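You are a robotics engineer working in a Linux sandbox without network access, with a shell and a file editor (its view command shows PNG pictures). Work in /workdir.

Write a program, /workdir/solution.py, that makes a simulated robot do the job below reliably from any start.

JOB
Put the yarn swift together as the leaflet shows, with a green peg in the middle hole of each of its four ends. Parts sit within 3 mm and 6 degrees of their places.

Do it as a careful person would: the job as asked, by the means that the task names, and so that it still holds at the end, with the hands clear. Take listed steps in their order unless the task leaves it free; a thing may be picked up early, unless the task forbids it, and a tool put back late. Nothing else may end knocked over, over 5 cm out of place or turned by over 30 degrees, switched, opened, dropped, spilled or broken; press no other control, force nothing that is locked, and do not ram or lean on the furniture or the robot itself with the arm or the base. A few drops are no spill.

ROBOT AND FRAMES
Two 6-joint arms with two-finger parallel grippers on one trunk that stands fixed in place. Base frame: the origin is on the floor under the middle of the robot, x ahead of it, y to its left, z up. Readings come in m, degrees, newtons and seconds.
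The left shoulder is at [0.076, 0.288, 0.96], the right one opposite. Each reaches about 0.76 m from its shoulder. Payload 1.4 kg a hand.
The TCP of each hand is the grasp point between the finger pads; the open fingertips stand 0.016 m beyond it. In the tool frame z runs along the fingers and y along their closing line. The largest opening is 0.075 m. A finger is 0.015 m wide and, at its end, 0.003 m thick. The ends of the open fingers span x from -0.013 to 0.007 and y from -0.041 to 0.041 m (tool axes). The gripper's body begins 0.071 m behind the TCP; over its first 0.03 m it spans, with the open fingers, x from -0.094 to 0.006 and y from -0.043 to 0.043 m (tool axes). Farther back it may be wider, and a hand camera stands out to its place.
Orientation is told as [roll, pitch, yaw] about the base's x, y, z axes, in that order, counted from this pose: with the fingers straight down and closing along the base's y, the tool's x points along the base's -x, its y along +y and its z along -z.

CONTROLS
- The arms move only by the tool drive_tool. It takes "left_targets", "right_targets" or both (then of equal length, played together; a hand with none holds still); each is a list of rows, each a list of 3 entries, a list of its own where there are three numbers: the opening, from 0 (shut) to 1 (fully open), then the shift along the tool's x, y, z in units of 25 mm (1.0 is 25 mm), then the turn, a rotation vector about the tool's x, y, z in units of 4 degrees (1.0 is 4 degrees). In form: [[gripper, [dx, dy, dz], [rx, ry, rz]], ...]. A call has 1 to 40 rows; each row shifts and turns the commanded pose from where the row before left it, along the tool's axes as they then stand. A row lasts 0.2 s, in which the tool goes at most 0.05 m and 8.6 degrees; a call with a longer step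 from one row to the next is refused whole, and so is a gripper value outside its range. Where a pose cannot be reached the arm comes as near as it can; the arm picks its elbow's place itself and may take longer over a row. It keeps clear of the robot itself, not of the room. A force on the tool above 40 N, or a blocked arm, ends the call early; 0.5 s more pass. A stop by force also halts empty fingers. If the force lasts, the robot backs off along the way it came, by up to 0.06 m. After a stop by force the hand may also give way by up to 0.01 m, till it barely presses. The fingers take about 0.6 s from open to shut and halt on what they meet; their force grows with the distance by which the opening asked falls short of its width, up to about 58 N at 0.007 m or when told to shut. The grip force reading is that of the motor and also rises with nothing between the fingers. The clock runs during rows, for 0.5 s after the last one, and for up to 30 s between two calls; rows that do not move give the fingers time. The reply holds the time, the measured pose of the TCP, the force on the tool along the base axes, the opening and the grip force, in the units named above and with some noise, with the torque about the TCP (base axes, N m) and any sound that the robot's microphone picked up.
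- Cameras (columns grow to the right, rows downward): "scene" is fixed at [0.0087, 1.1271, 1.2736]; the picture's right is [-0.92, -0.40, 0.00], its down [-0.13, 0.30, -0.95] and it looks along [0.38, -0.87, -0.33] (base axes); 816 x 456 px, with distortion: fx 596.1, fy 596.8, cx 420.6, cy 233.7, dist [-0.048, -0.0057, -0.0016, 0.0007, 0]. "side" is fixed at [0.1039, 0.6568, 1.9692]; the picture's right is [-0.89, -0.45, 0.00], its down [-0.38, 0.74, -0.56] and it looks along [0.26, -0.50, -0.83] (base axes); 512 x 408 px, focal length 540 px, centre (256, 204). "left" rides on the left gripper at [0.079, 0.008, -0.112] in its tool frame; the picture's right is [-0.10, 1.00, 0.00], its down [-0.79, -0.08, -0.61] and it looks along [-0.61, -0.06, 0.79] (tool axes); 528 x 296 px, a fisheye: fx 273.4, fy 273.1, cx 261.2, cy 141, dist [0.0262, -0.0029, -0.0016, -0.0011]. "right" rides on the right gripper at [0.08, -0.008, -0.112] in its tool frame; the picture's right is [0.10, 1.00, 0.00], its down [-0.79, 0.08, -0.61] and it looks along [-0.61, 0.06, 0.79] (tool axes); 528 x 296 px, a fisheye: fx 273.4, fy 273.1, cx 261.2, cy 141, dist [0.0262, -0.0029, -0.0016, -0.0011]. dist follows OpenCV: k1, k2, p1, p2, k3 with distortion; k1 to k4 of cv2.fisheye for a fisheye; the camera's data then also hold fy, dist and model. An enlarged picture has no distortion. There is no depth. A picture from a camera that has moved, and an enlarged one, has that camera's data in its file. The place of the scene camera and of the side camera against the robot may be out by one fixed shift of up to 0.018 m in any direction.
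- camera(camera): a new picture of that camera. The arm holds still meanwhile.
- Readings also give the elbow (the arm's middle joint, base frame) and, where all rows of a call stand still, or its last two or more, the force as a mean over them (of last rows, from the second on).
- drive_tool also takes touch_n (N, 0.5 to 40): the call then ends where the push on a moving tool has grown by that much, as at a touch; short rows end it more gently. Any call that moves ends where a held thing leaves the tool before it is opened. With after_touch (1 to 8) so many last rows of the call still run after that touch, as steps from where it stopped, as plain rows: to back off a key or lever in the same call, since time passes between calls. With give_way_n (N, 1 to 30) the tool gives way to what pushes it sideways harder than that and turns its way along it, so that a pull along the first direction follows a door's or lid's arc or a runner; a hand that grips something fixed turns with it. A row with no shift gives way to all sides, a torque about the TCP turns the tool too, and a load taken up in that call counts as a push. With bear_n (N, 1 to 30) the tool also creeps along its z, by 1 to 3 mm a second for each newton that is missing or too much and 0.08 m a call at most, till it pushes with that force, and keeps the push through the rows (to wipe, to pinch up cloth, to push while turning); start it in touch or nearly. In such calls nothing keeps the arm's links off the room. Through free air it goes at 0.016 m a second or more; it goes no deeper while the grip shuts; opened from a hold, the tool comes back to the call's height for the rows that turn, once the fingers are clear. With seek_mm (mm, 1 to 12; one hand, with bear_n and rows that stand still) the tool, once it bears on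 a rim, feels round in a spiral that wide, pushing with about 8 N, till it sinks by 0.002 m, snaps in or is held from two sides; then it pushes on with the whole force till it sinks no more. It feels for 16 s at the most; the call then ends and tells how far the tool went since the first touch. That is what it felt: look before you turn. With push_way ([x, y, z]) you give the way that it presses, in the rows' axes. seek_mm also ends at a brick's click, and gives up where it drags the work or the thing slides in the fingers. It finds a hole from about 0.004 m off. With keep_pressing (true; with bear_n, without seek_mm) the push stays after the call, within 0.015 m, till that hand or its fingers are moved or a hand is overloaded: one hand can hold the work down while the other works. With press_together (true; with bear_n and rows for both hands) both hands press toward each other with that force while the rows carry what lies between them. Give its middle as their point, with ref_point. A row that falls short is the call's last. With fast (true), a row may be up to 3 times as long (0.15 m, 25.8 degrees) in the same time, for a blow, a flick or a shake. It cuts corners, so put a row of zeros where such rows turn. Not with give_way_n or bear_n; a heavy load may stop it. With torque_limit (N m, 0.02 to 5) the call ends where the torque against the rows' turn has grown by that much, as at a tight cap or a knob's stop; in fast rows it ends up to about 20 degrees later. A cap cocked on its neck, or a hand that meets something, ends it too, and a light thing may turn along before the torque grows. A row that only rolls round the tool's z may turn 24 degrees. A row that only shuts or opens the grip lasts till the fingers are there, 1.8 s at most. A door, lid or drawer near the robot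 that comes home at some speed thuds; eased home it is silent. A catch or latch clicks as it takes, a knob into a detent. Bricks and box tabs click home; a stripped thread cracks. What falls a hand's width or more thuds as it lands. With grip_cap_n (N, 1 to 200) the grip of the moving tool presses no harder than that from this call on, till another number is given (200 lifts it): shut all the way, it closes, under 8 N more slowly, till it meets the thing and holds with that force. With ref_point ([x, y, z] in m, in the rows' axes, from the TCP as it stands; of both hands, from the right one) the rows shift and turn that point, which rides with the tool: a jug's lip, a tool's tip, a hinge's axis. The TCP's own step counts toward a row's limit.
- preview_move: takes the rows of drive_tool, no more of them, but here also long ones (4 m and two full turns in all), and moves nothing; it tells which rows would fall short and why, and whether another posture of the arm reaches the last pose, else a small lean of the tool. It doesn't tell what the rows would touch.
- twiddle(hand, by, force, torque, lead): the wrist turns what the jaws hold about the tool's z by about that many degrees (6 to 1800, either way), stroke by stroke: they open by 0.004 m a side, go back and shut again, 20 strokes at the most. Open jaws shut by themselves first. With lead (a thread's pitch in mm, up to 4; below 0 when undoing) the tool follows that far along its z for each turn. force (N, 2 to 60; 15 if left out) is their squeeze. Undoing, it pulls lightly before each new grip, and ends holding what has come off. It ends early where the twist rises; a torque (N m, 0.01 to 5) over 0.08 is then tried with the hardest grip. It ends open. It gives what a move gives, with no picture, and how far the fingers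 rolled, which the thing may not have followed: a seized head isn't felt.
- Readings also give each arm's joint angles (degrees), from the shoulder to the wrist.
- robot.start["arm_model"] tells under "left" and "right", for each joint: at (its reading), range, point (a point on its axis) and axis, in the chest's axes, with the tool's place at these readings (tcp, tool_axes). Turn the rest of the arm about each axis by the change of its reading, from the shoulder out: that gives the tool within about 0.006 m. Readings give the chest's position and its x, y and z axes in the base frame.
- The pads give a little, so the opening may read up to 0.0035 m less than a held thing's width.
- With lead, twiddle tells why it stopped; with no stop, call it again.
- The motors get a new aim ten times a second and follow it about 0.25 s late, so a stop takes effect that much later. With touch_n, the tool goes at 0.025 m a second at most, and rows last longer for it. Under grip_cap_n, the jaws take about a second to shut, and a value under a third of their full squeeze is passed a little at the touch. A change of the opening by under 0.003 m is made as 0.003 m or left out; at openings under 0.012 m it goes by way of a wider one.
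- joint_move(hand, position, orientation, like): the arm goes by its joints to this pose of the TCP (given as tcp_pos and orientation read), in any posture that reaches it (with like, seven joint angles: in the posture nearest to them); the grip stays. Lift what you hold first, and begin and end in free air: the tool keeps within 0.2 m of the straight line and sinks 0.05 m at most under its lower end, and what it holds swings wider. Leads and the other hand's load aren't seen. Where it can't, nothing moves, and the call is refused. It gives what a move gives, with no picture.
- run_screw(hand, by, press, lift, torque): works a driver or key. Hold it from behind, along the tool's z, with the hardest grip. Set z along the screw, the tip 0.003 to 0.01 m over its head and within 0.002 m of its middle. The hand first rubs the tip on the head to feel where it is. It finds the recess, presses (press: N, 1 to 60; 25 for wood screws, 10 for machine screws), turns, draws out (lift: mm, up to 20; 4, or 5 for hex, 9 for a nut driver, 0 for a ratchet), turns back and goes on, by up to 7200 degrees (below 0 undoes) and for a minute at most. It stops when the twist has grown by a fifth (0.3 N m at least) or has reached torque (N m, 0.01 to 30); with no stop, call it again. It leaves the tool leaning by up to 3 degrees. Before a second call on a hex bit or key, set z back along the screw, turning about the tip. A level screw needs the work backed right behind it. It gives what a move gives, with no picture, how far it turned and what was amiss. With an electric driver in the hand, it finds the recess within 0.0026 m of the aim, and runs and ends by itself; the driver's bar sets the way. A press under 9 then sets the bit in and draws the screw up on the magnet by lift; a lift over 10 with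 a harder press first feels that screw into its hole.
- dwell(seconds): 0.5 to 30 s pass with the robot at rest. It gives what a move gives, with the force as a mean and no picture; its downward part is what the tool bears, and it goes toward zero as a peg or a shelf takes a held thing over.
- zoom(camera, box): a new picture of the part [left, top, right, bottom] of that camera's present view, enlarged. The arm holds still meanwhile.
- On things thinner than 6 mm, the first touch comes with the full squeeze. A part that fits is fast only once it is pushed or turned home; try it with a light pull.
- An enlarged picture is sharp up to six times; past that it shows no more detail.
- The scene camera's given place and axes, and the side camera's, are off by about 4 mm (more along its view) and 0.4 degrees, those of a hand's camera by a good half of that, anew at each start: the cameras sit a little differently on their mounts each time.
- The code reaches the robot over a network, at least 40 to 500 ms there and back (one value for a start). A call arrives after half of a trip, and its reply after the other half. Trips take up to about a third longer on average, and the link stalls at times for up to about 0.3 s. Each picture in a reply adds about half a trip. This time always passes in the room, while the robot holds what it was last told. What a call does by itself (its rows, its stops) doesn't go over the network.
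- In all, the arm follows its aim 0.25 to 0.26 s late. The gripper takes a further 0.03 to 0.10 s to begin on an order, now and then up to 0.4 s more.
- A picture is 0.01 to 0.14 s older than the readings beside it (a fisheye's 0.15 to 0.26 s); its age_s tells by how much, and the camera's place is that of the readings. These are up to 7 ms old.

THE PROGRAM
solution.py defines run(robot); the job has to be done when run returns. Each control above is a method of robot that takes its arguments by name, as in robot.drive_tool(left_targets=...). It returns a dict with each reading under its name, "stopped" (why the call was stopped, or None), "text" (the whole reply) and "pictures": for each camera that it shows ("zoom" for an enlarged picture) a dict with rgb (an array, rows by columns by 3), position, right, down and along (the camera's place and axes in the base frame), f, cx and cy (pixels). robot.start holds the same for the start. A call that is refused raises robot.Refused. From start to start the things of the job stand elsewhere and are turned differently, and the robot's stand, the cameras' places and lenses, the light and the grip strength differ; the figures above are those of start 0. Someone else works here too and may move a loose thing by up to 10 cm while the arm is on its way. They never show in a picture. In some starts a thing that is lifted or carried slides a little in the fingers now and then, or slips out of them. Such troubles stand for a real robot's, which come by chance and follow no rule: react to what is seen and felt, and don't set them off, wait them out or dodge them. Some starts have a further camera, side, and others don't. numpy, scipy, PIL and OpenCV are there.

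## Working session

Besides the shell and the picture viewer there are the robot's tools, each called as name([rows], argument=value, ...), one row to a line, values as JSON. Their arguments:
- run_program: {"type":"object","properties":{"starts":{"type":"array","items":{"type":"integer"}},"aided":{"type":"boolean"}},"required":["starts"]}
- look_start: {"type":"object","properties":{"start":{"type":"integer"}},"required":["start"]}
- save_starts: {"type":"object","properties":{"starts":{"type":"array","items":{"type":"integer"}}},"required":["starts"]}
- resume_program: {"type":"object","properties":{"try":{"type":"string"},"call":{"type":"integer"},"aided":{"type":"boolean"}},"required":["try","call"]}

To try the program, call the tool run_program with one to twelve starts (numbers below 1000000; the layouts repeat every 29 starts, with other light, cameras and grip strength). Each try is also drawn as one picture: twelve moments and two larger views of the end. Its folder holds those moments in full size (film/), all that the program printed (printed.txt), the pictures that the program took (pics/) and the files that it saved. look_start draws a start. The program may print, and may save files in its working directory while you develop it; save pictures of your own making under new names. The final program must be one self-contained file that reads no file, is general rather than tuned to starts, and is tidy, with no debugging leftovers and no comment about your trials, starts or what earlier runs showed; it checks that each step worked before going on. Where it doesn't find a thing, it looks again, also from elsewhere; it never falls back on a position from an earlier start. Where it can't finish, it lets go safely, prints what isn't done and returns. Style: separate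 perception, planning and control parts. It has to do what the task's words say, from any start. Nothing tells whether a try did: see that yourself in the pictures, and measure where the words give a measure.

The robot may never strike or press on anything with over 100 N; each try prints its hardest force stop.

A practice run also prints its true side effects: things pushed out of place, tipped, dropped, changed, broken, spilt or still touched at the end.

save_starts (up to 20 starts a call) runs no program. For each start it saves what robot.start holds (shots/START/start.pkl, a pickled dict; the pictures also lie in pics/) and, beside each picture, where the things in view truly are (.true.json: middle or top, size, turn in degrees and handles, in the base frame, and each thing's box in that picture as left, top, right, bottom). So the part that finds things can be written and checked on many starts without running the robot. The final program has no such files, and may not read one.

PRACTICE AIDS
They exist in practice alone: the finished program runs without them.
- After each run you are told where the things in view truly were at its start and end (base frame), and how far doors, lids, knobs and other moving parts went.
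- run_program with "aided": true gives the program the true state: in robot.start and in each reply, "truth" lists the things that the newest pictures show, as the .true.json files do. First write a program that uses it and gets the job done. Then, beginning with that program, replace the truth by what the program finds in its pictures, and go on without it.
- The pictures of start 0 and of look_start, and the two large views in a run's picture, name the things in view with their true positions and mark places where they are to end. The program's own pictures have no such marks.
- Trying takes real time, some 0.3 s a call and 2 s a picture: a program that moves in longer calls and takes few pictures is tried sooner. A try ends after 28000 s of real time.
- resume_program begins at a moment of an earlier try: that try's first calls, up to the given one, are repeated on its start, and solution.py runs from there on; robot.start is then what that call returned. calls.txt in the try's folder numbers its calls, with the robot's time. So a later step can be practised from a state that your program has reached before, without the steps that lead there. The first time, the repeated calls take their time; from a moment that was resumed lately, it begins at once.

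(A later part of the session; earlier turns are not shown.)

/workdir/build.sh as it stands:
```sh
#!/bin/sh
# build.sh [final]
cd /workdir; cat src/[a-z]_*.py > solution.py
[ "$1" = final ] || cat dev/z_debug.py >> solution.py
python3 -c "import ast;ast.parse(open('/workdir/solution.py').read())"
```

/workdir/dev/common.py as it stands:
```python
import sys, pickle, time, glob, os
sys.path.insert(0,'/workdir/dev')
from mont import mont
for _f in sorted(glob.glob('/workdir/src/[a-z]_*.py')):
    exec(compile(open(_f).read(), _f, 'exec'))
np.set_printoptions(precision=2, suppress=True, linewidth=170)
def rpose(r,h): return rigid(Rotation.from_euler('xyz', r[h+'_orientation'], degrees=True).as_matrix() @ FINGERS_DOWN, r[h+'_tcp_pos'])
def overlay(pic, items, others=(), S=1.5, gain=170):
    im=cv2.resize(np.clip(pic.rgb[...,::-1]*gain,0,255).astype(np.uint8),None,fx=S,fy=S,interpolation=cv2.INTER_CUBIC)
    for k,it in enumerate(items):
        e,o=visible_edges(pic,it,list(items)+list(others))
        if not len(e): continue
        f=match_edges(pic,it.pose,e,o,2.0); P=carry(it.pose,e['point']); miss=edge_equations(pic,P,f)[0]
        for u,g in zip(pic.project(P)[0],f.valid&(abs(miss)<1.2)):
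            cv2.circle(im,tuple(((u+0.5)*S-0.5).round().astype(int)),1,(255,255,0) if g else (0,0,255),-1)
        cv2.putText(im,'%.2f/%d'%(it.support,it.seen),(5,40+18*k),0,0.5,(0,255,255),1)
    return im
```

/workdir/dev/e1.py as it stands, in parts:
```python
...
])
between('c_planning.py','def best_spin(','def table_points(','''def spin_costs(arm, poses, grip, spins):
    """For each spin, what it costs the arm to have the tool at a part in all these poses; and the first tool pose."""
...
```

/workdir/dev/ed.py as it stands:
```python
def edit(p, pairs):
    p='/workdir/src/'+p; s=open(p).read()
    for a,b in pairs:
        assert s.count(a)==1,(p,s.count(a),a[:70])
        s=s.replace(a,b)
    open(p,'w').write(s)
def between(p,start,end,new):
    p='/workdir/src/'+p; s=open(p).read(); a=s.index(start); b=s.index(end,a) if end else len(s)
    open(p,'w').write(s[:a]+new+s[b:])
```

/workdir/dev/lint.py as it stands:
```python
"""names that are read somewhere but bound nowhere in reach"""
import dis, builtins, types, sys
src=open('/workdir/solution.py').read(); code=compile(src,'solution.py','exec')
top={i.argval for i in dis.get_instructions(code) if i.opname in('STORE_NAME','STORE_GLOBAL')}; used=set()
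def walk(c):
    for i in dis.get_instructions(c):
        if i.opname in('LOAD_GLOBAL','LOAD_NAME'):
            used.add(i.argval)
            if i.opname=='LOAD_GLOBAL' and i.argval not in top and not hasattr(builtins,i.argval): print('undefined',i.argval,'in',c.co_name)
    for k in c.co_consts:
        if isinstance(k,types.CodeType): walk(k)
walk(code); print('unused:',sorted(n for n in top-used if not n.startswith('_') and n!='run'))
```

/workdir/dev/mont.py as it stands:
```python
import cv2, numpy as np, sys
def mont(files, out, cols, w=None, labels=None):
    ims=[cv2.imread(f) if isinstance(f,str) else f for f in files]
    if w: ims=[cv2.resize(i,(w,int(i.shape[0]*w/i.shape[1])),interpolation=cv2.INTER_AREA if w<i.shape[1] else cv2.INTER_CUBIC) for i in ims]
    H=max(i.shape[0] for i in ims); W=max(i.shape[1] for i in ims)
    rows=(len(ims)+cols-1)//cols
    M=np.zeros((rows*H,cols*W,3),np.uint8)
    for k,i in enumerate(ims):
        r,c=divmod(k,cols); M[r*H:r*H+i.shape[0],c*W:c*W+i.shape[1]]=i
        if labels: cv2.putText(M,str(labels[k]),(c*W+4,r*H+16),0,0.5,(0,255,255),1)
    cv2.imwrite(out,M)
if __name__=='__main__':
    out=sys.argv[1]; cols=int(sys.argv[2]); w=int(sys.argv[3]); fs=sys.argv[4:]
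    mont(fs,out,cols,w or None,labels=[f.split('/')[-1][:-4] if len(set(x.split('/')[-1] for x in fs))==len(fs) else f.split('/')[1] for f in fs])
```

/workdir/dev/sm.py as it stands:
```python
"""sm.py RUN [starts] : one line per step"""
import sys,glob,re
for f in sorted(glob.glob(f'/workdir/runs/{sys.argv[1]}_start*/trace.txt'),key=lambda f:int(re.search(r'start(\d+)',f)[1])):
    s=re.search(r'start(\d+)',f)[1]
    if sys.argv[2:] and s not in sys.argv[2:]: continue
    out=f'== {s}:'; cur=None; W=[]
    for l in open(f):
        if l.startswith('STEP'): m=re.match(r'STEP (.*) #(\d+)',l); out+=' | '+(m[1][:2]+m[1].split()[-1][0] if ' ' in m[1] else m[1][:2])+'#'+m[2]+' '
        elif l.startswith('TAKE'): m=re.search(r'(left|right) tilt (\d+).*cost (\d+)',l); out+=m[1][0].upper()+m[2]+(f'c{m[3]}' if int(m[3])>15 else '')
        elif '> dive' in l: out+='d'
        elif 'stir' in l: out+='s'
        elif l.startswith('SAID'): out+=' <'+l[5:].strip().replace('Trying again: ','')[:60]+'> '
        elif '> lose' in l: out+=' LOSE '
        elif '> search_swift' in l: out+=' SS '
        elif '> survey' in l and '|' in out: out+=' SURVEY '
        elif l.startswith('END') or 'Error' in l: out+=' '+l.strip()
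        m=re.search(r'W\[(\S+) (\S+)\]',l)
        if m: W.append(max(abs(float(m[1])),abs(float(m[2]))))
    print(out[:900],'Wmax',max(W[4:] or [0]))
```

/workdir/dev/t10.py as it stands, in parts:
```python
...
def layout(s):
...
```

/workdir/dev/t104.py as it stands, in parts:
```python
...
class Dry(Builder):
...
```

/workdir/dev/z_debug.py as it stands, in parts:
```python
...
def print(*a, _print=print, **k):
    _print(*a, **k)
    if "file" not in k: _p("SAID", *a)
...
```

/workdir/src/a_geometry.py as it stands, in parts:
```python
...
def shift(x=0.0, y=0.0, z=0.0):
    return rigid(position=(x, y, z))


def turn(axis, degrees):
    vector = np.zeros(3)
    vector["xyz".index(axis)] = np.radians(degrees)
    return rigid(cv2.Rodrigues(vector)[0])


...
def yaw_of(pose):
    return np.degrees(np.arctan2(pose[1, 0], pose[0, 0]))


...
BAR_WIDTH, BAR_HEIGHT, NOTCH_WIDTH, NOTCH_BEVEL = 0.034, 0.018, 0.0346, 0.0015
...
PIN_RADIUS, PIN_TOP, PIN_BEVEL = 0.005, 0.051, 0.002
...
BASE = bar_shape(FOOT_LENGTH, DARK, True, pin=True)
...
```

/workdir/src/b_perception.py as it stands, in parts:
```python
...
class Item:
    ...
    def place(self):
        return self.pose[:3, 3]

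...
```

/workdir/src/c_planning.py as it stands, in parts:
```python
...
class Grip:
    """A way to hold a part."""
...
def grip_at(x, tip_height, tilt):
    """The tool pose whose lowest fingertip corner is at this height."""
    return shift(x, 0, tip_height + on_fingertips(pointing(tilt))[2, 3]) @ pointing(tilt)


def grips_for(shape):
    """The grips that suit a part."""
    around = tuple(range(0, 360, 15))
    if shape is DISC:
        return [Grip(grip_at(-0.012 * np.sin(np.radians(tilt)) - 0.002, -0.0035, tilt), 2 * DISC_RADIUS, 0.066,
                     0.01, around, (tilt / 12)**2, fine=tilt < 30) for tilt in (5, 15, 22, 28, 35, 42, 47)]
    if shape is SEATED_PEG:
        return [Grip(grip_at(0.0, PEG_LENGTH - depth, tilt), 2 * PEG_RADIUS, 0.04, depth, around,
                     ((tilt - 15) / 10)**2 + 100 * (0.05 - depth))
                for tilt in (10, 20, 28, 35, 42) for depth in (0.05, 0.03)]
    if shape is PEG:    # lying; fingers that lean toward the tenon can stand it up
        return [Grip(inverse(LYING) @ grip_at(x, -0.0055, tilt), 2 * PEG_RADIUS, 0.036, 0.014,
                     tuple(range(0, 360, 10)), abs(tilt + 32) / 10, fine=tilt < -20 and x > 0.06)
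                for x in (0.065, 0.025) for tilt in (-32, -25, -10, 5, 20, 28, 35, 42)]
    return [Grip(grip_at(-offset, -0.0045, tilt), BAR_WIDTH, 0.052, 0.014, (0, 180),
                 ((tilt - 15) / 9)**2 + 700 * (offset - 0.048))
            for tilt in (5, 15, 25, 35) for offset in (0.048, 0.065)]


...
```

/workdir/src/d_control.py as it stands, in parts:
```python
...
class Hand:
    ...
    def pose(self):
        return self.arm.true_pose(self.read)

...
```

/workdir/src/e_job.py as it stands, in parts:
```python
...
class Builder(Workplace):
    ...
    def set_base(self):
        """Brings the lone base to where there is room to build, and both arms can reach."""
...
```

```bash
cd /workdir && python3 - <<'E'
import sys; sys.path.insert(0,'dev')
from ed import *
edit('c_planning.py',[
("""    return [Grip(grip_at(-offset, -0.0045, tilt), BAR_WIDTH, 0.052, 0.014, (0, 180),
                 ((tilt - 15) / 9)**2 + 700 * (offset - 0.048))
            for tilt in (5, 15, 25, 35) for offset in (0.048, 0.065)]
""","""    by_sides = [Grip(grip_at(-offset, -0.0045, tilt), BAR_WIDTH, 0.052, 0.014, (0, 180),
                     ((tilt - 15) / 9)**2 + 700 * (offset - 0.048))
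                for tilt in (5, 15, 25, 35) for offset in (0.048, 0.065)]
    by_pin = [Grip(turn("z", swing) @ grip_at(0.0, PIN_TOP - 0.031, tilt), 2 * PIN_RADIUS, 0.036, 0.031, (0, 180),
                   25 + (tilt / 15)**2) for tilt in (30, 42, 52) for swing in range(0, 180, 20)]
    return by_sides + by_pin * (shape is BASE)
""")])
E
cd dev; cat > t105.py <<'E'
from t104 import *
rng=np.random.default_rng(int(sys.argv[1]))
for n in (24,28,20,23,11,14,21,3):
    for k in range(4):
        sc=layout(n); b=sc.things['base']; a=rng.uniform(-100,100); r=0.1*(k>0); dyaw=rng.uniform(-90,90)*(k>0)
        b.pose=shift(r*np.cos(np.radians(a)),r*np.sin(np.radians(a)))@b.pose@turn('z',dyaw)
        d=Dry(sc); t0=time.time(); head='%d base %.2f %.2f %4.0f'%(n,*b.place[:2],yaw_of(b.pose))
        try: d.set_base(); end=''
        except Unfinished as e: end=' FAIL %s'%e
        print(head,'-> %.2f %.2f %4.0f'%(*sc.swift[:2,3],yaw_of(sc.swift)),d.out,end,'%.0fs'%(time.time()-t0),flush=True)
E
(timeout 500 python3 t105.py 1 > t105.out &) ; timeout 500 python3 t104.py 24; sleep 45; cat t105.out
```

```text
24 base 0.59 0.07   79 -> 0.45 0.03   30  | ba l30p c32 | cr l15 c1 | di r28 c62 | lo l25 c3 | up l15 c1 | fi r28 c4 | th r42 c23 | se r20 c1 | fo r28 c4  22s
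24 base 0.59 0.07   79 -> 0.45 0.03   30  | ba l30p c32  2s
24 base 0.62 -0.02  160 -> 0.45 0.03  120  | ba l35 c8  1s
24 base 0.67 0.01   65 -> 0.45 0.03   30  | ba l52p c50  1s
24 base 0.63 0.17   63 -> 0.45 0.03   30  | ba l42p c33  2s
28 base 0.58 -0.10   40 -> 0.47 -0.09    0  | ba r15 c2  1s
28 base 0.64 -0.02   47 -> 0.47 -0.09    0  | ba r35 c14  1s
28 base 0.66 -0.15   92 -> 0.47 -0.09   90  | ba r42p c33  1s
28 base 0.66 -0.16   32 -> 0.47 -0.09    0  | ba r35 c6  1s
20 base 0.56 -0.00  180 -> 0.45 0.00    0  | ba r25 c3  1s
20 base 0.61 -0.09  137 -> 0.45 0.00    0  | ba l35 c23  1s
20 base 0.62 0.07  140 -> 0.45 0.00    0  | ba l25 c5  1s
20 base 0.65 -0.01  -93 -> 0.45 0.00   90  | ba r52p c38  2s
23 base 0.54 0.08 -177 -> 0.45 0.03  120  | ba l15 c1  1s
23 base 0.64 0.09  143 -> 0.45 0.03  120  | ba l35 c6  1s
23 base 0.57 -0.02  -92 -> 0.45 0.03  120  | ba r42p c33  2s
23 base 0.64 0.08  114 -> 0.45 0.03  120  | ba l35 c29  1s
11 base 0.57 -0.04 -118 -> 0.51 -0.04    0  | ba r25 c3  1s
11 base 0.67 -0.00  -43 -> 0.51 -0.04    0  | ba l35 c43  1s
11 base 0.57 -0.14 -113 -> 0.51 -0.04    0  | ba r25 c17  1s
11 base 0.67 -0.06  163 -> 0.51 -0.04    0  | ba r52p c38  1s
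14 base 0.50 0.04  -12 -> 0.44 0.06  135  | ba l15 c1  1s
14 base 0.59 0.07  -55 -> 0.44 0.06  135  | ba l25 c2  1s
14 base 0.53 0.13  -10 -> 0.44 0.06  135  | ba l15 c0  1s
14 base 0.60 0.04   34 -> 0.44 0.06   45  | ba r35 c5  1s
21 base 0.52 -0.03  -43 -> 0.47 -0.03    0  | ba l25 c2  1s
21 base 0.60 0.03    9 -> 0.47 -0.03    0  | ba r35 c6  1s
21 base 0.56 -0.12   11 -> 0.47 -0.03    0  | ba r15 c1  1s
21 base 0.56 -0.12 -118 -> 0.47 -0.03    0  | ba r15 c2  1s
3 base 0.55 0.17    5 -> 0.45 0.03  120  | ba l15 c1  1s
3 base 0.57 0.26   -0 -> 0.45 0.03   30  | ba l30p c32  1s
3 base 0.62 0.10  -84 -> 0.45 0.03  120  | ba l42p c34  1s
3 base 0.63 0.22   45 -> 0.45 0.03  120  | ba l35 c8  1s
```

```bash
cd /workdir/dev && cat > t106.py <<'E'
from common import *
# jumps of the true base place between consecutive calls, by run
for f in sorted(glob.glob('/workdir/runs/0[4-6]*_start*/printed.txt')):
    if 'swift is not where' not in open(f).read(): continue
    try: D=pickle.load(open(os.path.dirname(f)+'/rec.pkl','rb'))
    except Exception as e: print(f,'no rec'); continue
    last=None; out=[]
    for n,c in enumerate(D['calls']):
        T={t['name']:t for t in (c[2].get('truth') or [])} if isinstance(c[2],dict) else {}
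        if 'swift base' in T:
            p=np.array(T['swift base']['centre'][:2])
            if last is not None and np.linalg.norm(p-last[0])>0.02 and T['swift base']['centre'][2]<0.772 and last[1]<0.772: out.append('#%d %s->%s'%(n,last[0],p))
            last=p,T['swift base']['centre'][2]
    print(f.split('/')[3],out)
E
timeout 300 python3 t106.py
```

```text
040_start31 ['#78 [0.44 0.06]->[0.43 0.09]']
041_start32 []
041_start35 []
044_start29 []
045_start32 []
045_start35 []
045_start60 []
045_start61 []
045_start64 []
045_start65 []
046_start64 []
049_start65 ['#255 [ 0.33 -0.01]->[0.33 0.04]']
049_start87 ['#130 [ 0.45 -0.09]->[ 0.39 -0.13]']
050_start101 []
050_start87 []
050_start92 ['#356 [ 0.42 -0.06]->[ 0.43 -0.08]', '#359 [ 0.42 -0.08]->[ 0.42 -0.1 ]']
050_start99 []
055_start126 []
055_start133 ['#337 [0.42 0.05]->[0.43 0.07]', '#340 [0.43 0.09]->[0.41 0.07]']
056_start130 []
059_start158 []
```

```bash
cd /workdir && grep -n "STEP\|TAKE\|SAID" runs/049_start87/trace.txt | cut -c1-150 | head -24; grep -h "not where it was" runs/0[4-6]*/printed.txt | sort | uniq -c
```

```text
12:STEP base #15 seat [0.450 -0.090 0.749] yaw 90 errors [-0.2 -0.4 -0.1 2.9 0.6 -1.2][11 1 -1] [-0.0 -0.3 -0.1 -1.7 -0.2 1.8][-6 2 1]
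13:TAKE base #15 t=36.8 left tilt 25 x-48 spins 0 180 cost 3 at [0.497 -0.007 0.749]
41:STEP cross foot #44 seat [0.450 -0.093 0.749] yaw 1 errors [-0.0 0.2 -0.1 2.5 0.6 -1.6][11 1 1] [-0.1 -0.3 -0.1 -1.6 -0.3 1.6][-6 2 1]
42:TAKE cross foot #44 t=76.1 left tilt 25 x-48 spins 0 0 cost 2 at [0.492 0.197 0.763]
82:STEP disc #84 seat [0.454 -0.094 0.764] yaw -89 errors [-0.0 0.4 -0.2 2.5 0.6 -1.7][11 0 1] [-0.1 -0.3 -0.1 -1.6 -0.3 1.6][-6 2 1]
83:TAKE disc #84 t=124.5 right tilt 28 x-8 spins 345 135 cost 61 at [0.655 -0.287 0.752]
117:STEP lower arm #119 seat [0.454 -0.093 0.779] yaw -89 errors [-0.1 0.4 -0.2 2.5 0.7 -1.6][11 1 1] [-0.0 0.1 0.1 -2.2 -0.4 1.7][-5 2 3]
118:TAKE lower arm #119 t=179.9 left tilt 25 x-48 spins 0 0 cost 2 at [0.509 0.276 0.763]
129:SAID Trying again: the swift is not where it was.
146:SAID Not finished: could not find the swift.
      1 Not finished: the swift is not where it was.
     12 Trying again: the base is not where it was.
      5 Trying again: the disc is not where it was.
      1 Trying again: the first peg is not where it was.
      4 Trying again: the fourth peg is not where it was.
     67 Trying again: the swift is not where it was.
      3 Trying again: the third peg is not where it was.
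```

```bash
cd /workdir && ./build.sh && python3 dev/lint.py
```

```text
unused: []
```

run_program(starts=[24,53,82,48,49,50,51,52,54,55,56,57], aided=true)

```text
start 24: the program ran to its end; ended at 661 s after 440 calls; force stops 0; side effects: none; picture: runs/071_start24/film.png
truly, at the start (base frame, m): swift base middle [0.591, 0.074, 0.77], turned 79.0 degrees; dark cross foot middle [0.513, 0.281, 0.763], turned 0.0 degrees; bearing disc middle [0.634, -0.145, 0.751], turned -92.0 degrees; swift arm middle [0.513, 0.361, 0.763], turned 0.0 degrees; swift arm middle [0.513, 0.441, 0.763], turned 0.0 degrees; green yarn peg middle [0.407, -0.205, 0.798], turned -92.0 degrees; green yarn peg middle [0.403, -0.305, 0.798], turned -92.0 degrees; green yarn peg middle [0.507, -0.209, 0.798], turned -92.0 degrees; green yarn peg middle [0.502, -0.309, 0.798], turned -92.0 degrees; swift peg board middle [0.504, -0.269, 0.752], turned -92.0 degrees; swift bar board middle [0.513, 0.361, 0.747], turned -90.0 degrees
truly, at the end (base frame, m): swift base middle [0.453, 0.034, 0.77], turned 30.0 degrees; dark cross foot middle [0.452, 0.034, 0.749], turned -60.0 degrees; bearing disc middle [0.453, 0.034, 0.764], turned -54.0 degrees; swift arm middle [0.453, 0.034, 0.779], turned 30.0 degrees; swift arm middle [0.453, 0.034, 0.779], turned -61.0 degrees; green yarn peg middle [0.402, 0.126, 0.822], turned -62.0 degrees; green yarn peg middle [0.504, -0.058, 0.822], turned -67.0 degrees; green yarn peg middle [0.544, 0.086, 0.822], turned -62.0 degrees; green yarn peg middle [0.361, -0.018, 0.822], turned -32.0 degrees; closet door middle [0.377, -0.666, 1.056], slid to 0.88 (shut 0.0, open 0.88); swift bar board middle [0.513, 0.361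, 0.747], turned -90.0 degrees; swift peg board middle [0.501, -0.27, 0.752], turned -92.0 degrees
truly, parts that move: closet door slides from 0 (shut) to 880 (open) mm: 880 at the start, 880 to 880 on the way, 880 at the end
Trying again: the disc is not where it was.
The yarn swift is together.

start 53: the program ran to its end; ended at 823 s after 462 calls; force stops 0; side effects: none; picture: runs/071_start53/film.png
truly, at the start (base frame, m): swift base middle [0.591, 0.074, 0.77], turned 79.0 degrees; dark cross foot middle [0.513, 0.281, 0.763], turned 0.0 degrees; bearing disc middle [0.634, -0.145, 0.751], turned -92.0 degrees; swift arm middle [0.513, 0.361, 0.763], turned 0.0 degrees; swift arm middle [0.513, 0.441, 0.763], turned 0.0 degrees; green yarn peg middle [0.407, -0.205, 0.798], turned -92.0 degrees; green yarn peg middle [0.403, -0.305, 0.798], turned -92.0 degrees; green yarn peg middle [0.507, -0.209, 0.798], turned -92.0 degrees; green yarn peg middle [0.502, -0.309, 0.798], turned -92.0 degrees; swift peg board middle [0.504, -0.269, 0.752], turned -92.0 degrees; swift bar board middle [0.513, 0.361, 0.747], turned -90.0 degrees
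truly, at the end (base frame, m): swift base middle [0.454, 0.036, 0.77], turned 30.0 degrees; dark cross foot middle [0.454, 0.036, 0.749], turned -60.0 degrees; bearing disc middle [0.454, 0.036, 0.764], turned -14.0 degrees; swift arm middle [0.454, 0.036, 0.779], turned 32.0 degrees; swift arm middle [0.454, 0.036, 0.779], turned -58.0 degrees; green yarn peg middle [0.399, 0.126, 0.822], turned -45.0 degrees; green yarn peg middle [0.51, -0.053, 0.822], turned -61.0 degrees; green yarn peg middle [0.543, 0.092, 0.822], turned -58.0 degrees; green yarn peg middle [0.364, -0.019, 0.822], turned -34.0 degrees; closet door middle [0.377, -0.666, 1.056], slid to 0.88 (shut 0.0, open 0.88); swift bar board middle [0.513, 0.361, 0.747], turned -90.0 degrees; swift peg board middle [0.502, -0.27, 0.752], turned -92.0 degrees
truly, parts that move: closet door slides from 0 (shut) to 880 (open) mm: 880 at the start, 880 to 880 on the way, 880 at the end
The yarn swift is together.

start 82: the program ran to its end; ended at 684 s after 428 calls; force stops 0; side effects: none; picture: runs/071_start82/film.png
truly, at the start (base frame, m): swift base middle [0.591, 0.074, 0.77], turned 79.0 degrees; dark cross foot middle [0.513, 0.281, 0.763], turned 0.0 degrees; bearing disc middle [0.634, -0.145, 0.751], turned -92.0 degrees; swift arm middle [0.513, 0.361, 0.763], turned 0.0 degrees; swift arm middle [0.513, 0.441, 0.763], turned 0.0 degrees; green yarn peg middle [0.407, -0.205, 0.798], turned -92.0 degrees; green yarn peg middle [0.403, -0.305, 0.798], turned -92.0 degrees; green yarn peg middle [0.507, -0.209, 0.798], turned -92.0 degrees; green yarn peg middle [0.502, -0.309, 0.798], turned -92.0 degrees; swift peg board middle [0.504, -0.269, 0.752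], turned -92.0 degrees; swift bar board middle [0.513, 0.361, 0.747], turned -90.0 degrees
truly, at the end (base frame, m): swift base middle [0.46, 0.018, 0.77], turned 105.0 degrees; dark cross foot middle [0.46, 0.018, 0.749], turned 15.0 degrees; bearing disc middle [0.46, 0.018, 0.764], turned -75.0 degrees; swift arm middle [0.46, 0.018, 0.779], turned -76.0 degrees; swift arm middle [0.46, 0.018, 0.779], turned 14.0 degrees; green yarn peg middle [0.434, 0.12, 0.822], turned -62.0 degrees; green yarn peg middle [0.486, -0.084, 0.822], turned -70.0 degrees; green yarn peg middle [0.562, 0.044, 0.822], turned -77.0 degrees; green yarn peg middle [0.358, -0.007, 0.822], turned -50.0 degrees; closet door middle [0.377, -0.666, 1.056], slid to 0.88 (shut 0.0, open 0.88); swift peg board middle [0.502, -0.27, 0.752], turned -92.0 degrees; swift bar board middle [0.513, 0.361, 0.747], turned -90.0 degrees
truly, parts that move: closet door slides from 0 (shut) to 880 (open) mm: 880 at the start, 880 to 880 on the way, 880 at the end
Trying again: the left hand was stopped (stopped in row 7 (left hand): the held thing left the tool; the commanded pose is now the measured one).
The yarn swift is together.

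start 48: the program ran to its end; ended at 1297 s after 944 calls; force stops 0; side effects: none; picture: runs/071_start48/film.png
truly, at the start (base frame, m): swift base middle [0.494, -0.077, 0.77], turned 89.0 degrees; dark cross foot middle [0.434, 0.187, 0.763], turned 2.0 degrees; bearing disc middle [0.515, -0.339, 0.752], turned -178.0 degrees; swift arm middle [0.431, 0.267, 0.763], turned 2.0 degrees; swift arm middle [0.428, 0.347, 0.763], turned 2.0 degrees; green yarn peg middle [0.35, -0.306, 0.798], turned -93.0 degrees; green yarn peg middle [0.346, -0.406, 0.798], turned -93.0 degrees; green yarn peg middle [0.45, -0.31, 0.798], turned -93.0 degrees; green yarn peg middle [0.446, -0.41, 0.798], turned -93.0 degrees; swift bar board middle [0.431, 0.267, 0.747], turned -88.0 degrees; closet door middle [0.327, -0.766, 1.056], slid to 0.88 (shut 0.0, open 0.88); swift peg board middle [0.447, -0.37, 0.752], turned -93.0 degrees
truly, at the end (base frame, m): swift base middle [0.386, -0.082, 0.77], turned 1.0 degrees; dark cross foot middle [0.385, -0.082, 0.749], turned -89.0 degrees; bearing disc middle [0.386, -0.082, 0.764], turned -57.0 degrees; swift arm middle [0.386, -0.082, 0.779], turned 1.0 degrees; swift arm middle [0.386, -0.082, 0.779], turned -90.0 degrees; green yarn peg middle [0.569, -0.061, 0.748], turned 98.0 degrees; green yarn peg middle [0.386, 0.023, 0.822], turned -172.0 degrees; green yarn peg middle [0.516, 0.113, 0.748], turned 64.0 degrees; green yarn peg middle [0.281, -0.084, 0.822], turned 94.0 degrees; swift peg board middle [0.446, -0.37, 0.752], turned -93.0 degrees; swift bar board middle [0.431, 0.267, 0.747], turned -88.0 degrees; closet door middle [0.327, -0.766, 1.056], slid to 0.88 (shut 0.0,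 open 0.88)
truly, parts that move: closet door slides from 0 (shut) to 880 (open) mm: 880 at the start, 880 to 880 on the way, 880 at the end
Trying again: the swift is not where it was.
Trying again: the hand did not get to the third peg.
Trying again: the hand did not get to the third peg.
Trying again: the hand did not get to the third peg.
Trying again: the hand did not get to the third peg.
Trying again: the hand did not get to the third peg.
Trying again: the hand did not get to the third peg.
Trying again: the hand did not get to the third peg.
Trying again: the hand did not get to the third peg.
Trying again: the hand did not get to the third peg.
Trying again: the hand did not get to the third peg.
Trying again: the hand did not get to the third peg.
Not finished: the third peg does not sit in its place. Not in place: fourth peg.

start 49: the program ran to its end; ended at 637 s after 409 calls; force stops 0; side effects: none; picture: runs/071_start49/film.png
truly, at the start (base frame, m): swift base middle [0.555, -0.004, 0.77], turned 180.0 degrees; dark cross foot middle [0.489, 0.296, 0.763], turned 3.0 degrees; bearing disc middle [0.656, -0.19, 0.752], turned -143.0 degrees; swift arm middle [0.451, 0.381, 0.763], turned 175.0 degrees; swift arm middle [0.481, 0.455, 0.763], turned 3.0 degrees; green yarn peg middle [0.404, -0.224, 0.798], turned -85.0 degrees; green yarn peg middle [0.413, -0.323, 0.798], turned -85.0 degrees; green yarn peg middle [0.504, -0.215, 0.798], turned -85.0 degrees; green yarn peg middle [0.512, -0.315, 0.798], turned -85.0 degrees; swift peg board middle [0.509, -0.275, 0.752], turned -85.0 degrees; swift bar board middle [0.485, 0.375, 0.747], turned -87.0 degrees
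truly, at the end (base frame, m): swift base middle [0.451, 0.001, 0.77], turned 180.0 degrees; dark cross foot middle [0.451, 0.001, 0.749], turned -90.0 degrees; bearing disc middle [0.452, 0.002, 0.764], turned -111.0 degrees; swift arm middle [0.452, 0.001, 0.779], turned -179.0 degrees; swift arm middle [0.452, 0.002, 0.779], turned -90.0 degrees; green yarn peg middle [0.347, 0.0, 0.822], turned -41.0 degrees; green yarn peg middle [0.453, -0.103, 0.822], turned -54.0 degrees; green yarn peg middle [0.451, 0.107, 0.822], turned -11.0 degrees; green yarn peg middle [0.557, 0.003, 0.822], turned 5.0 degrees; closet door middle [0.377, -0.666, 1.056], slid to 0.88 (shut 0.0, open 0.88); swift bar board middle [0.485, 0.375, 0.747], turned -87.0 degrees; swift peg board middle [0.507, -0.275, 0.752], turned -85.0 degrees
truly, parts that move: closet door slides from 0 (shut) to 880 (open) mm: 880 at the start, 880 to 880 on the way, 880 at the end
Trying again: the left hand was stopped (stopped in row 7 (left hand): the held thing left the tool; the commanded pose is now the measured one).
The yarn swift is together.

start 50: the program ran to its end; ended at 658 s after 434 calls; force stops 0; side effects: none; picture: runs/071_start50/film.png
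truly, at the start (base frame, m): swift base middle [0.517, -0.029, 0.77], turned -43.0 degrees; dark cross foot middle [0.517, 0.195, 0.763], turned 0.0 degrees; bearing disc middle [0.662, -0.262, 0.752], turned -110.0 degrees; swift arm middle [0.516, 0.275, 0.763], turned 0.0 degrees; swift arm middle [0.516, 0.355, 0.763], turned 0.0 degrees; green yarn peg middle [0.418, -0.323, 0.798], turned -85.0 degrees; green yarn peg middle [0.427, -0.423, 0.798], turned -85.0 degrees; green yarn peg middle [0.518, -0.314, 0.798], turned -85.0 degrees; green yarn peg middle [0.527, -0.413, 0.798], turned -85.0 degrees; closet door middle [0.377, -0.766, 1.056], slid to 0.88 (shut 0.0, open 0.88); swift bar board middle [0.516, 0.275, 0.747], turned -90.0 degrees; swift peg board middle [0.523, -0.374, 0.752], turned -85.0 degrees
truly, at the end (base frame, m): swift base middle [0.464, -0.029, 0.77], turned 0.0 degrees; dark cross foot middle [0.463, -0.029, 0.749], turned -90.0 degrees; bearing disc middle [0.463, -0.029, 0.764], turned -64.0 degrees; swift arm middle [0.464, -0.029, 0.779], turned 1.0 degrees; swift arm middle [0.464, -0.029, 0.779], turned -90.0 degrees; green yarn peg middle [0.359, -0.031, 0.822], turned -40.0 degrees; green yarn peg middle [0.464, -0.134, 0.822], turned -43.0 degrees; green yarn peg middle [0.464, 0.076, 0.822], turned -37.0 degrees; green yarn peg middle [0.569, -0.028, 0.822], turned 9.0 degrees; swift bar board middle [0.516, 0.275, 0.747], turned -90.0 degrees; swift peg board middle [0.521, -0.373, 0.752], turned -85.0 degrees
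truly, parts that move: closet door slides from 0 (shut) to 880 (open) mm: 880 at the start, 880 to 880 on the way, 880 at the end
Trying again: the fourth peg is not where it was.
The yarn swift is together.

start 51: the program ran to its end; ended at 608 s after 398 calls; force stops 0; side effects: none; picture: runs/071_start51/film.png
truly, at the start (base frame, m): swift base middle [0.501, 0.034, 0.77], turned -8.0 degrees; dark cross foot middle [0.458, 0.285, 0.763], turned -8.0 degrees; bearing disc middle [0.586, -0.301, 0.752], turned -39.0 degrees; swift arm middle [0.469, 0.364, 0.763], turned -8.0 degrees; swift arm middle [0.48, 0.443, 0.763], turned -8.0 degrees; green yarn peg middle [0.369, -0.189, 0.798], turned -95.0 degrees; green yarn peg middle [0.36, -0.289, 0.798], turned -95.0 degrees; green yarn peg middle [0.468, -0.198, 0.798], turned -95.0 degrees; green yarn peg middle [0.459, -0.298, 0.798], turned -95.0 degrees; swift peg board middle [0.463, -0.258, 0.752], turned -95.0 degrees; swift bar board middle [0.469, 0.364, 0.747], turned -98.0 degrees
truly, at the end (base frame, m): swift base middle [0.406, 0.033, 0.77], turned -60.0 degrees; dark cross foot middle [0.406, 0.033, 0.749], turned 30.0 degrees; bearing disc middle [0.406, 0.034, 0.764], turned 1.0 degrees; swift arm middle [0.406, 0.033, 0.779], turned -59.0 degrees; swift arm middle [0.406, 0.033, 0.779], turned 31.0 degrees; green yarn peg middle [0.352, 0.123, 0.822], turned -55.0 degrees; green yarn peg middle [0.46, -0.057, 0.822], turned -65.0 degrees; green yarn peg middle [0.496, 0.087, 0.822], turned -54.0 degrees; green yarn peg middle [0.316, -0.021, 0.822], turned -39.0 degrees; closet door middle [0.327, -0.666, 1.056], slid to 0.88 (shut 0.0, open 0.88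); swift bar board middle [0.469, 0.364, 0.747], turned -98.0 degrees; swift peg board middle [0.461, -0.259, 0.752], turned -95.0 degrees
truly, parts that move: closet door slides from 0 (shut) to 880 (open) mm: 880 at the start, 880 to 880 on the way, 880 at the end
Trying again: the base is not where it was.
The yarn swift is together.

start 52: the program ran to its end; ended at 637 s after 412 calls; force stops 0; side effects: none; picture: runs/071_start52/film.png
truly, at the start (base frame, m): swift base middle [0.537, 0.076, 0.77], turned -177.0 degrees; dark cross foot middle [0.519, 0.304, 0.763], turned 6.0 degrees; bearing disc middle [0.678, -0.255, 0.752], turned 14.0 degrees; swift arm middle [0.511, 0.383, 0.763], turned 6.0 degrees; swift arm middle [0.503, 0.463, 0.763], turned 6.0 degrees; green yarn peg middle [0.409, -0.214, 0.798], turned -82.0 degrees; green yarn peg middle [0.423, -0.313, 0.798], turned -82.0 degrees; green yarn peg middle [0.508, -0.199, 0.798], turned -82.0 degrees; green yarn peg middle [0.522, -0.298, 0.798], turned -82.0 degrees; closet door middle [0.377, -0.666, 1.056], slid to 0.88 (shut 0.0, open 0.88); swift bar board middle [0.511, 0.383, 0.747], turned -84.0 degrees; swift peg board middle [0.516, -0.259, 0.752], turned -82.0 degrees
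truly, at the end (base frame, m): swift base middle [0.447, 0.015, 0.77], turned 179.0 degrees; dark cross foot middle [0.447, 0.015, 0.749], turned -91.0 degrees; bearing disc middle [0.447, 0.015, 0.764], turned 59.0 degrees; swift arm middle [0.447, 0.015, 0.779], turned -1.0 degrees; swift arm middle [0.447, 0.015, 0.779], turned -91.0 degrees; green yarn peg middle [0.342, 0.016, 0.822], turned -55.0 degrees; green yarn peg middle [0.445, -0.09, 0.822], turned -55.0 degrees; green yarn peg middle [0.448, 0.12, 0.822], turned -23.0 degrees; green yarn peg middle [0.552, 0.013, 0.822], turned 7.0 degrees; closet door middle [0.377, -0.666, 1.056], slid to 0.88 (shut 0.0, open 0.88); swift bar board middle [0.511, 0.383, 0.747], turned -84.0 degrees; swift peg board middle [0.514, -0.259, 0.752], turned -82.0 degrees
truly, parts that move: closet door slides from 0 (shut) to 880 (open) mm: 880 at the start, 880 to 880 on the way, 880 at the end
The yarn swift is together.

start 54: the program ran to its end; ended at 739 s after 433 calls; force stops 0; side effects: swift peg on the floor; picture: runs/071_start54/film.png
truly, at the start (base frame, m): swift base middle [0.453, 0.009, 0.77], turned 94.0 degrees; dark cross foot middle [0.473, 0.238, 0.763], turned 5.0 degrees; bearing disc middle [0.628, -0.312, 0.75], turned -95.0 degrees; swift arm middle [0.466, 0.318, 0.763], turned 5.0 degrees; swift arm middle [0.459, 0.398, 0.763], turned 5.0 degrees; green yarn peg middle [0.357, -0.244, 0.798], turned -94.0 degrees; green yarn peg middle [0.349, -0.343, 0.798], turned -94.0 degrees; green yarn peg middle [0.456, -0.251, 0.798], turned -94.0 degrees; green yarn peg middle [0.449, -0.351, 0.798], turned -94.0 degrees; closet door middle [0.327, -0.716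, 1.056], slid to 0.88 (shut 0.0, open 0.88); swift bar board middle [0.466, 0.318, 0.747], turned -85.0 degrees; swift peg board middle [0.452, -0.311, 0.752], turned -94.0 degrees
truly, at the end (base frame, m): swift base middle [0.447, 0.004, 0.77], turned 95.0 degrees; dark cross foot middle [0.447, 0.004, 0.749], turned 6.0 degrees; bearing disc middle [0.447, 0.004, 0.764], turned -81.0 degrees; swift arm middle [0.447, 0.004, 0.779], turned -109.0 degrees; swift arm middle [0.447, 0.004, 0.779], turned -20.0 degrees; green yarn peg middle [-0.131, -0.316, 0.008], turned -95.0 degrees; green yarn peg middle [0.662, -0.133, 0.748], turned 10.0 degrees; green yarn peg middle [0.481, 0.103, 0.822], turned -97.0 degrees; green yarn peg middle [0.695, -0.061, 0.748], turned -153.0 degrees; swift peg board middle [0.451, -0.311, 0.752], turned -94.0 degrees; swift bar board middle [0.466, 0.318, 0.747], turned -85.0 degrees; closet door middle [0.327, -0.716, 1.056], slid to 0.88 (shut 0.0, open 0.88)
truly, parts that move: closet door slides from 0 (shut) to 880 (open) mm: 880 at the start, 880 to 880 on the way, 880 at the end
Not finished: the fourth peg is out of reach. Not in place: fourth peg.

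start 55: the program ran to its end; ended at 609 s after 399 calls; force stops 0; side effects: none; picture: runs/071_start55/film.png
truly, at the start (base frame, m): swift base middle [0.531, -0.03, 0.77], turned 161.0 degrees; dark cross foot middle [0.448, 0.23, 0.763], turned 3.0 degrees; bearing disc middle [0.635, -0.334, 0.749], turned 177.0 degrees; swift arm middle [0.462, 0.322, 0.763], turned -172.0 degrees; swift arm middle [0.439, 0.389, 0.763], turned 3.0 degrees; green yarn peg middle [0.351, -0.248, 0.798], turned -89.0 degrees; green yarn peg middle [0.353, -0.348, 0.798], turned -89.0 degrees; green yarn peg middle [0.451, -0.246, 0.798], turned -89.0 degrees; green yarn peg middle [0.453, -0.346, 0.798], turned -89.0 degrees; swift peg board middle [0.452, -0.306, 0.752], turned -89.0 degrees; swift bar board middle [0.444, 0.31, 0.747], turned -87.0 degrees
truly, at the end (base frame, m): swift base middle [0.408, -0.031, 0.77], turned 105.0 degrees; dark cross foot middle [0.408, -0.031, 0.749], turned 15.0 degrees; bearing disc middle [0.409, -0.031, 0.764], turned -108.0 degrees; swift arm middle [0.408, -0.031, 0.779], turned 105.0 degrees; swift arm middle [0.408, -0.031, 0.779], turned 15.0 degrees; green yarn peg middle [0.51, -0.003, 0.822], turned -101.0 degrees; green yarn peg middle [0.436, -0.132, 0.822], turned -47.0 degrees; green yarn peg middle [0.381, 0.071, 0.822], turned -59.0 degrees; green yarn peg middle [0.307, -0.058, 0.822], turned -46.0 degrees; swift bar board middle [0.444, 0.31, 0.747], turned -87.0 degrees; swift peg board middle [0.45, -0.306, 0.752], turned -89.0 degrees; closet door middle [0.327, -0.716, 1.056], slid to 0.88 (shut 0.0, open 0.88)
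truly, parts that move: closet door slides from 0 (shut) to 880 (open) mm: 880 at the start, 880 to 880 on the way, 880 at the end
The yarn swift is together.

start 56: the program ran to its end; ended at 619 s after 356 calls; force stops 0; side effects: none; picture: runs/071_start56/film.png
truly, at the start (base frame, m): swift base middle [0.372, 0.091, 0.77], turned -138.0 degrees; dark cross foot middle [0.389, 0.339, 0.763], turned 4.0 degrees; bearing disc middle [0.466, -0.208, 0.752], turned -58.0 degrees; swift arm middle [0.384, 0.418, 0.763], turned 4.0 degrees; swift arm middle [0.379, 0.498, 0.763], turned 4.0 degrees; green yarn peg middle [0.297, -0.135, 0.798], turned -95.0 degrees; green yarn peg middle [0.289, -0.235, 0.798], turned -95.0 degrees; green yarn peg middle [0.397, -0.143, 0.798], turned -95.0 degrees; green yarn peg middle [0.389, -0.243, 0.798], turned -95.0 degrees; closet door middle [0.277, -0.616, 1.056], slid to 0.88 (shut 0.0, open 0.88); swift peg board middle [0.392, -0.203, 0.752], turned -95.0 degrees; swift bar board middle [0.384, 0.418, 0.747], turned -86.0 degrees
truly, at the end (base frame, m): swift base middle [0.372, 0.092, 0.77], turned -138.0 degrees; dark cross foot middle [0.372, 0.091, 0.749], turned -48.0 degrees; bearing disc middle [0.372, 0.092, 0.764], turned -30.0 degrees; swift arm middle [0.372, 0.092, 0.779], turned 43.0 degrees; swift arm middle [0.372, 0.092, 0.779], turned -47.0 degrees; green yarn peg middle [0.301, 0.169, 0.822], turned -42.0 degrees; green yarn peg middle [0.45, 0.163, 0.822], turned -54.0 degrees; green yarn peg middle [0.295, 0.02, 0.822], turned -71.0 degrees; green yarn peg middle [0.444, 0.015, 0.822], turned -65.0 degrees; closet door middle [0.277, -0.616, 1.056],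 slid to 0.88 (shut 0.0, open 0.88); swift bar board middle [0.384, 0.418, 0.747], turned -86.0 degrees; swift peg board middle [0.391, -0.203, 0.752], turned -95.0 degrees
truly, parts that move: closet door slides from 0 (shut) to 880 (open) mm: 880 at the start, 880 to 880 on the way, 880 at the end
The yarn swift is together.

start 57: the program ran to its end; ended at 722 s after 414 calls; force stops 0; side effects: none; picture: runs/071_start57/film.png
truly, at the start (base frame, m): swift base middle [0.579, -0.096, 0.77], turned 40.0 degrees; dark cross foot middle [0.524, 0.176, 0.763], turned -2.0 degrees; bearing disc middle [0.58, -0.344, 0.752], turned -78.0 degrees; swift arm middle [0.527, 0.256, 0.763], turned -2.0 degrees; swift arm middle [0.529, 0.336, 0.763], turned -2.0 degrees; green yarn peg middle [0.417, -0.303, 0.798], turned -95.0 degrees; green yarn peg middle [0.408, -0.402, 0.798], turned -95.0 degrees; green yarn peg middle [0.517, -0.311, 0.798], turned -95.0 degrees; green yarn peg middle [0.508, -0.411, 0.798], turned -95.0 degrees; closet door middle [0.377, -0.766, 1.056], slid to 0.88 (shut 0.0, open 0.88); swift bar board middle [0.527, 0.256, 0.747], turned -92.0 degrees; swift peg board middle [0.511, -0.371, 0.752], turned -95.0 degrees
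truly, at the end (base frame, m): swift base middle [0.482, -0.061, 0.77], turned 0.0 degrees; dark cross foot middle [0.482, -0.062, 0.749], turned -90.0 degrees; bearing disc middle [0.483, -0.061, 0.764], turned 27.0 degrees; swift arm middle [0.482, -0.062, 0.779], turned 0.0 degrees; swift arm middle [0.482, -0.061, 0.779], turned -90.0 degrees; green yarn peg middle [0.483, 0.044, 0.822], turned -53.0 degrees; green yarn peg middle [0.587, -0.062, 0.822], turned -52.0 degrees; green yarn peg middle [0.378, -0.061, 0.822], turned -54.0 degrees; green yarn peg middle [0.482, -0.166, 0.822], turned -66.0 degrees; swift peg board middle [0.509, -0.371, 0.752], turned -95.0 degrees; swift bar board middle [0.527, 0.256, 0.747], turned -92.0 degrees
truly, parts that move: closet door slides from 0 (shut) to 880 (open) mm: 880 at the start, 880 to 880 on the way, 880 at the end
Trying again: the left hand was stopped (stopped in row 4 (left hand): the held thing left the tool; the commanded pose is now the measured one).
The yarn swift is together.
```

```bash
cd /workdir; python3 dev/sm.py 071 48 54 | cut -c1-900; cd dev; cat t100.py; python3 t100.py 071 067 2>&1 | tail -30
```

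```text
== 48: | ba#12 R15 | crf#32 L25d | di#60 R5c22d | loa#91 L15d | upa#125 L15d | thp#151 R20 | sep#187 R20L28 <the swift is not where it was.>  SS L35 | fop#268 R20L28 | fip#318 R42c60L42c35 | fip#392 L20 LOSE  LOSE  | thp#433 L58 <the hand did not get to the third peg.> L58c166 <the hand did not get to the third peg.> L58c144 <the hand did not get to the third peg.> L65c149 <the hand did not get to the third peg.> L58c149 <the hand did not get to the third peg.> L58c144 <the hand did not get to the third peg.> L58c145 <the hand did not get to the third peg.> L65c159 <the hand did not get to the third peg.> L58c150 <the hand did not get to the third peg.> L58c146 <the hand did not get to the third peg.> L65c176 <the hand did not get to the third peg.> L70c86 LOSE R85c28R58 SS  <Not finished: the third peg does not sit in its place. Not i>  END real 2786s cpu 325s calls 944 Wmax 35.0
== 54: | crf#15 L15d | di#49  LOSE R42L15c19d | loa#112 L15d | upa#137 L15d | sep#165 R35 | thp#209 R35L20 | fip#261 R42c18L42 | fop#330 R20L20 LOSE  SURVEY  <Not finished: the fourth peg is out of reach. Not in place: >  END real 1584s cpu 132s calls 433 Wmax 9.0
"""every call with loose pegs on the swift: did a loose peg turn in its hole (sign of shaking)? grouped by what the call did"""
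from relook import *
import collections,re
S=collections.defaultdict(lambda:[0,0,0]); ev=[]
for f in sorted(sum([glob.glob('/workdir/runs/'+p+'_start*') for p in sys.argv[1].split(',')],[])):
    if not os.path.exists(f+'/rec.pkl'): continue
    R=Run(f); prev=None; order={}; quiet=99
    for n,c in enumerate(R.calls,1):
        T=R.truth(n); b=[t for t in T if t['name'].endswith('base')]; arms=[t for t in T if t['name'].endswith('swift arm')]
        side='left' if 'left_targets' in c[1] else 'right' if 'right_targets' in c[1] else None
        kind=c[0]
        if side:
            o=c[1][side+'_targets'][0][0]
            kind='cap%d'%c[1]['grip_cap_n'] if c[1].get('grip_cap_n') else 'open' if o>order.get(side,1) else 'shut' if o<order.get(side,1) else 'move'
            order[side]=o
        if not b or len(arms)<2: continue
        o=np.array(b[0]['centre']); 
        tcps={s:np.array(c[2][s+'_tcp_pos']) for s in SIDES if s+'_tcp_pos' in c[2]}
        if tcps: last=tcps; widths={s:c[2][s+'_gripper_width'] for s in SIDES}
        pegs=[t for t in T if 'yarn peg' in t['name'] and np.linalg.norm((t['centre']-o)[:2])<0.13 and abs(t['centre'][2]-0.822)<0.012]
        loose=[t for t in pegs if all(np.linalg.norm(last[s]-t['centre'])>0.06 for s in last)]
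        if side and kind=='move':
            near=[t for t in T if 'yarn peg' in t['name'] and np.linalg.norm(last[side]-t['centre'])<0.06]
            kind='move-held-in' if near and widths[side]<0.017 and near[0]['centre'][2]<0.841 and np.linalg.norm((near[0]['centre']-o)[:2])<0.13 else 'move'
        if side and kind in('open','shut') and not any(np.linalg.norm(last[side]-t['centre'])<0.06 for t in pegs): kind+='-far'
        cur=(o,arms[0]['yaw'],loose)
        if prev and prev[2]:
            spin=wrap(arms[0]['yaw']-prev[1],90); d=0
            for t in prev[2]:
                u=min(pegs,key=lambda u:np.linalg.norm(np.subtract(u['centre'],t['centre'])),default=None)
                d=max(d,99 if u is None or np.linalg.norm(np.subtract(u['centre'],t['centre']))>0.03 else abs(wrap(u['yaw']-t['yaw']-spin,360)))
            if quiet>3:
                S[kind][0]+=1; S[kind][1]+=d>2.5; S[kind][2]+=d>8
                if d>2.5: ev.append((f[-12:],n,kind,len(prev[2]),int(d),'base %.0f'%(1000*np.linalg.norm(o-prev[0]))))
            quiet=0 if d>2.5 else quiet+1
        prev=cur
for k,v in S.items(): print(k,v)
for e in ev: print(*e)
zoom [1040, 1, 1]
move [922, 1, 0]
shut-far [53, 0, 0]
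move-held-in [240, 1, 1]
open [61, 1, 1]
shut [25, 1, 0]
dwell [14, 0, 0]
open-far [2, 0, 0]
/071_start48 187 zoom 1 22 base 1
/071_start48 401 shut 3 4 base 2
/071_start48 881 move 2 6 base 1
/071_start48 931 move-held-in 2 99 base 5
/071_start54 401 open 3 99 base 1
```

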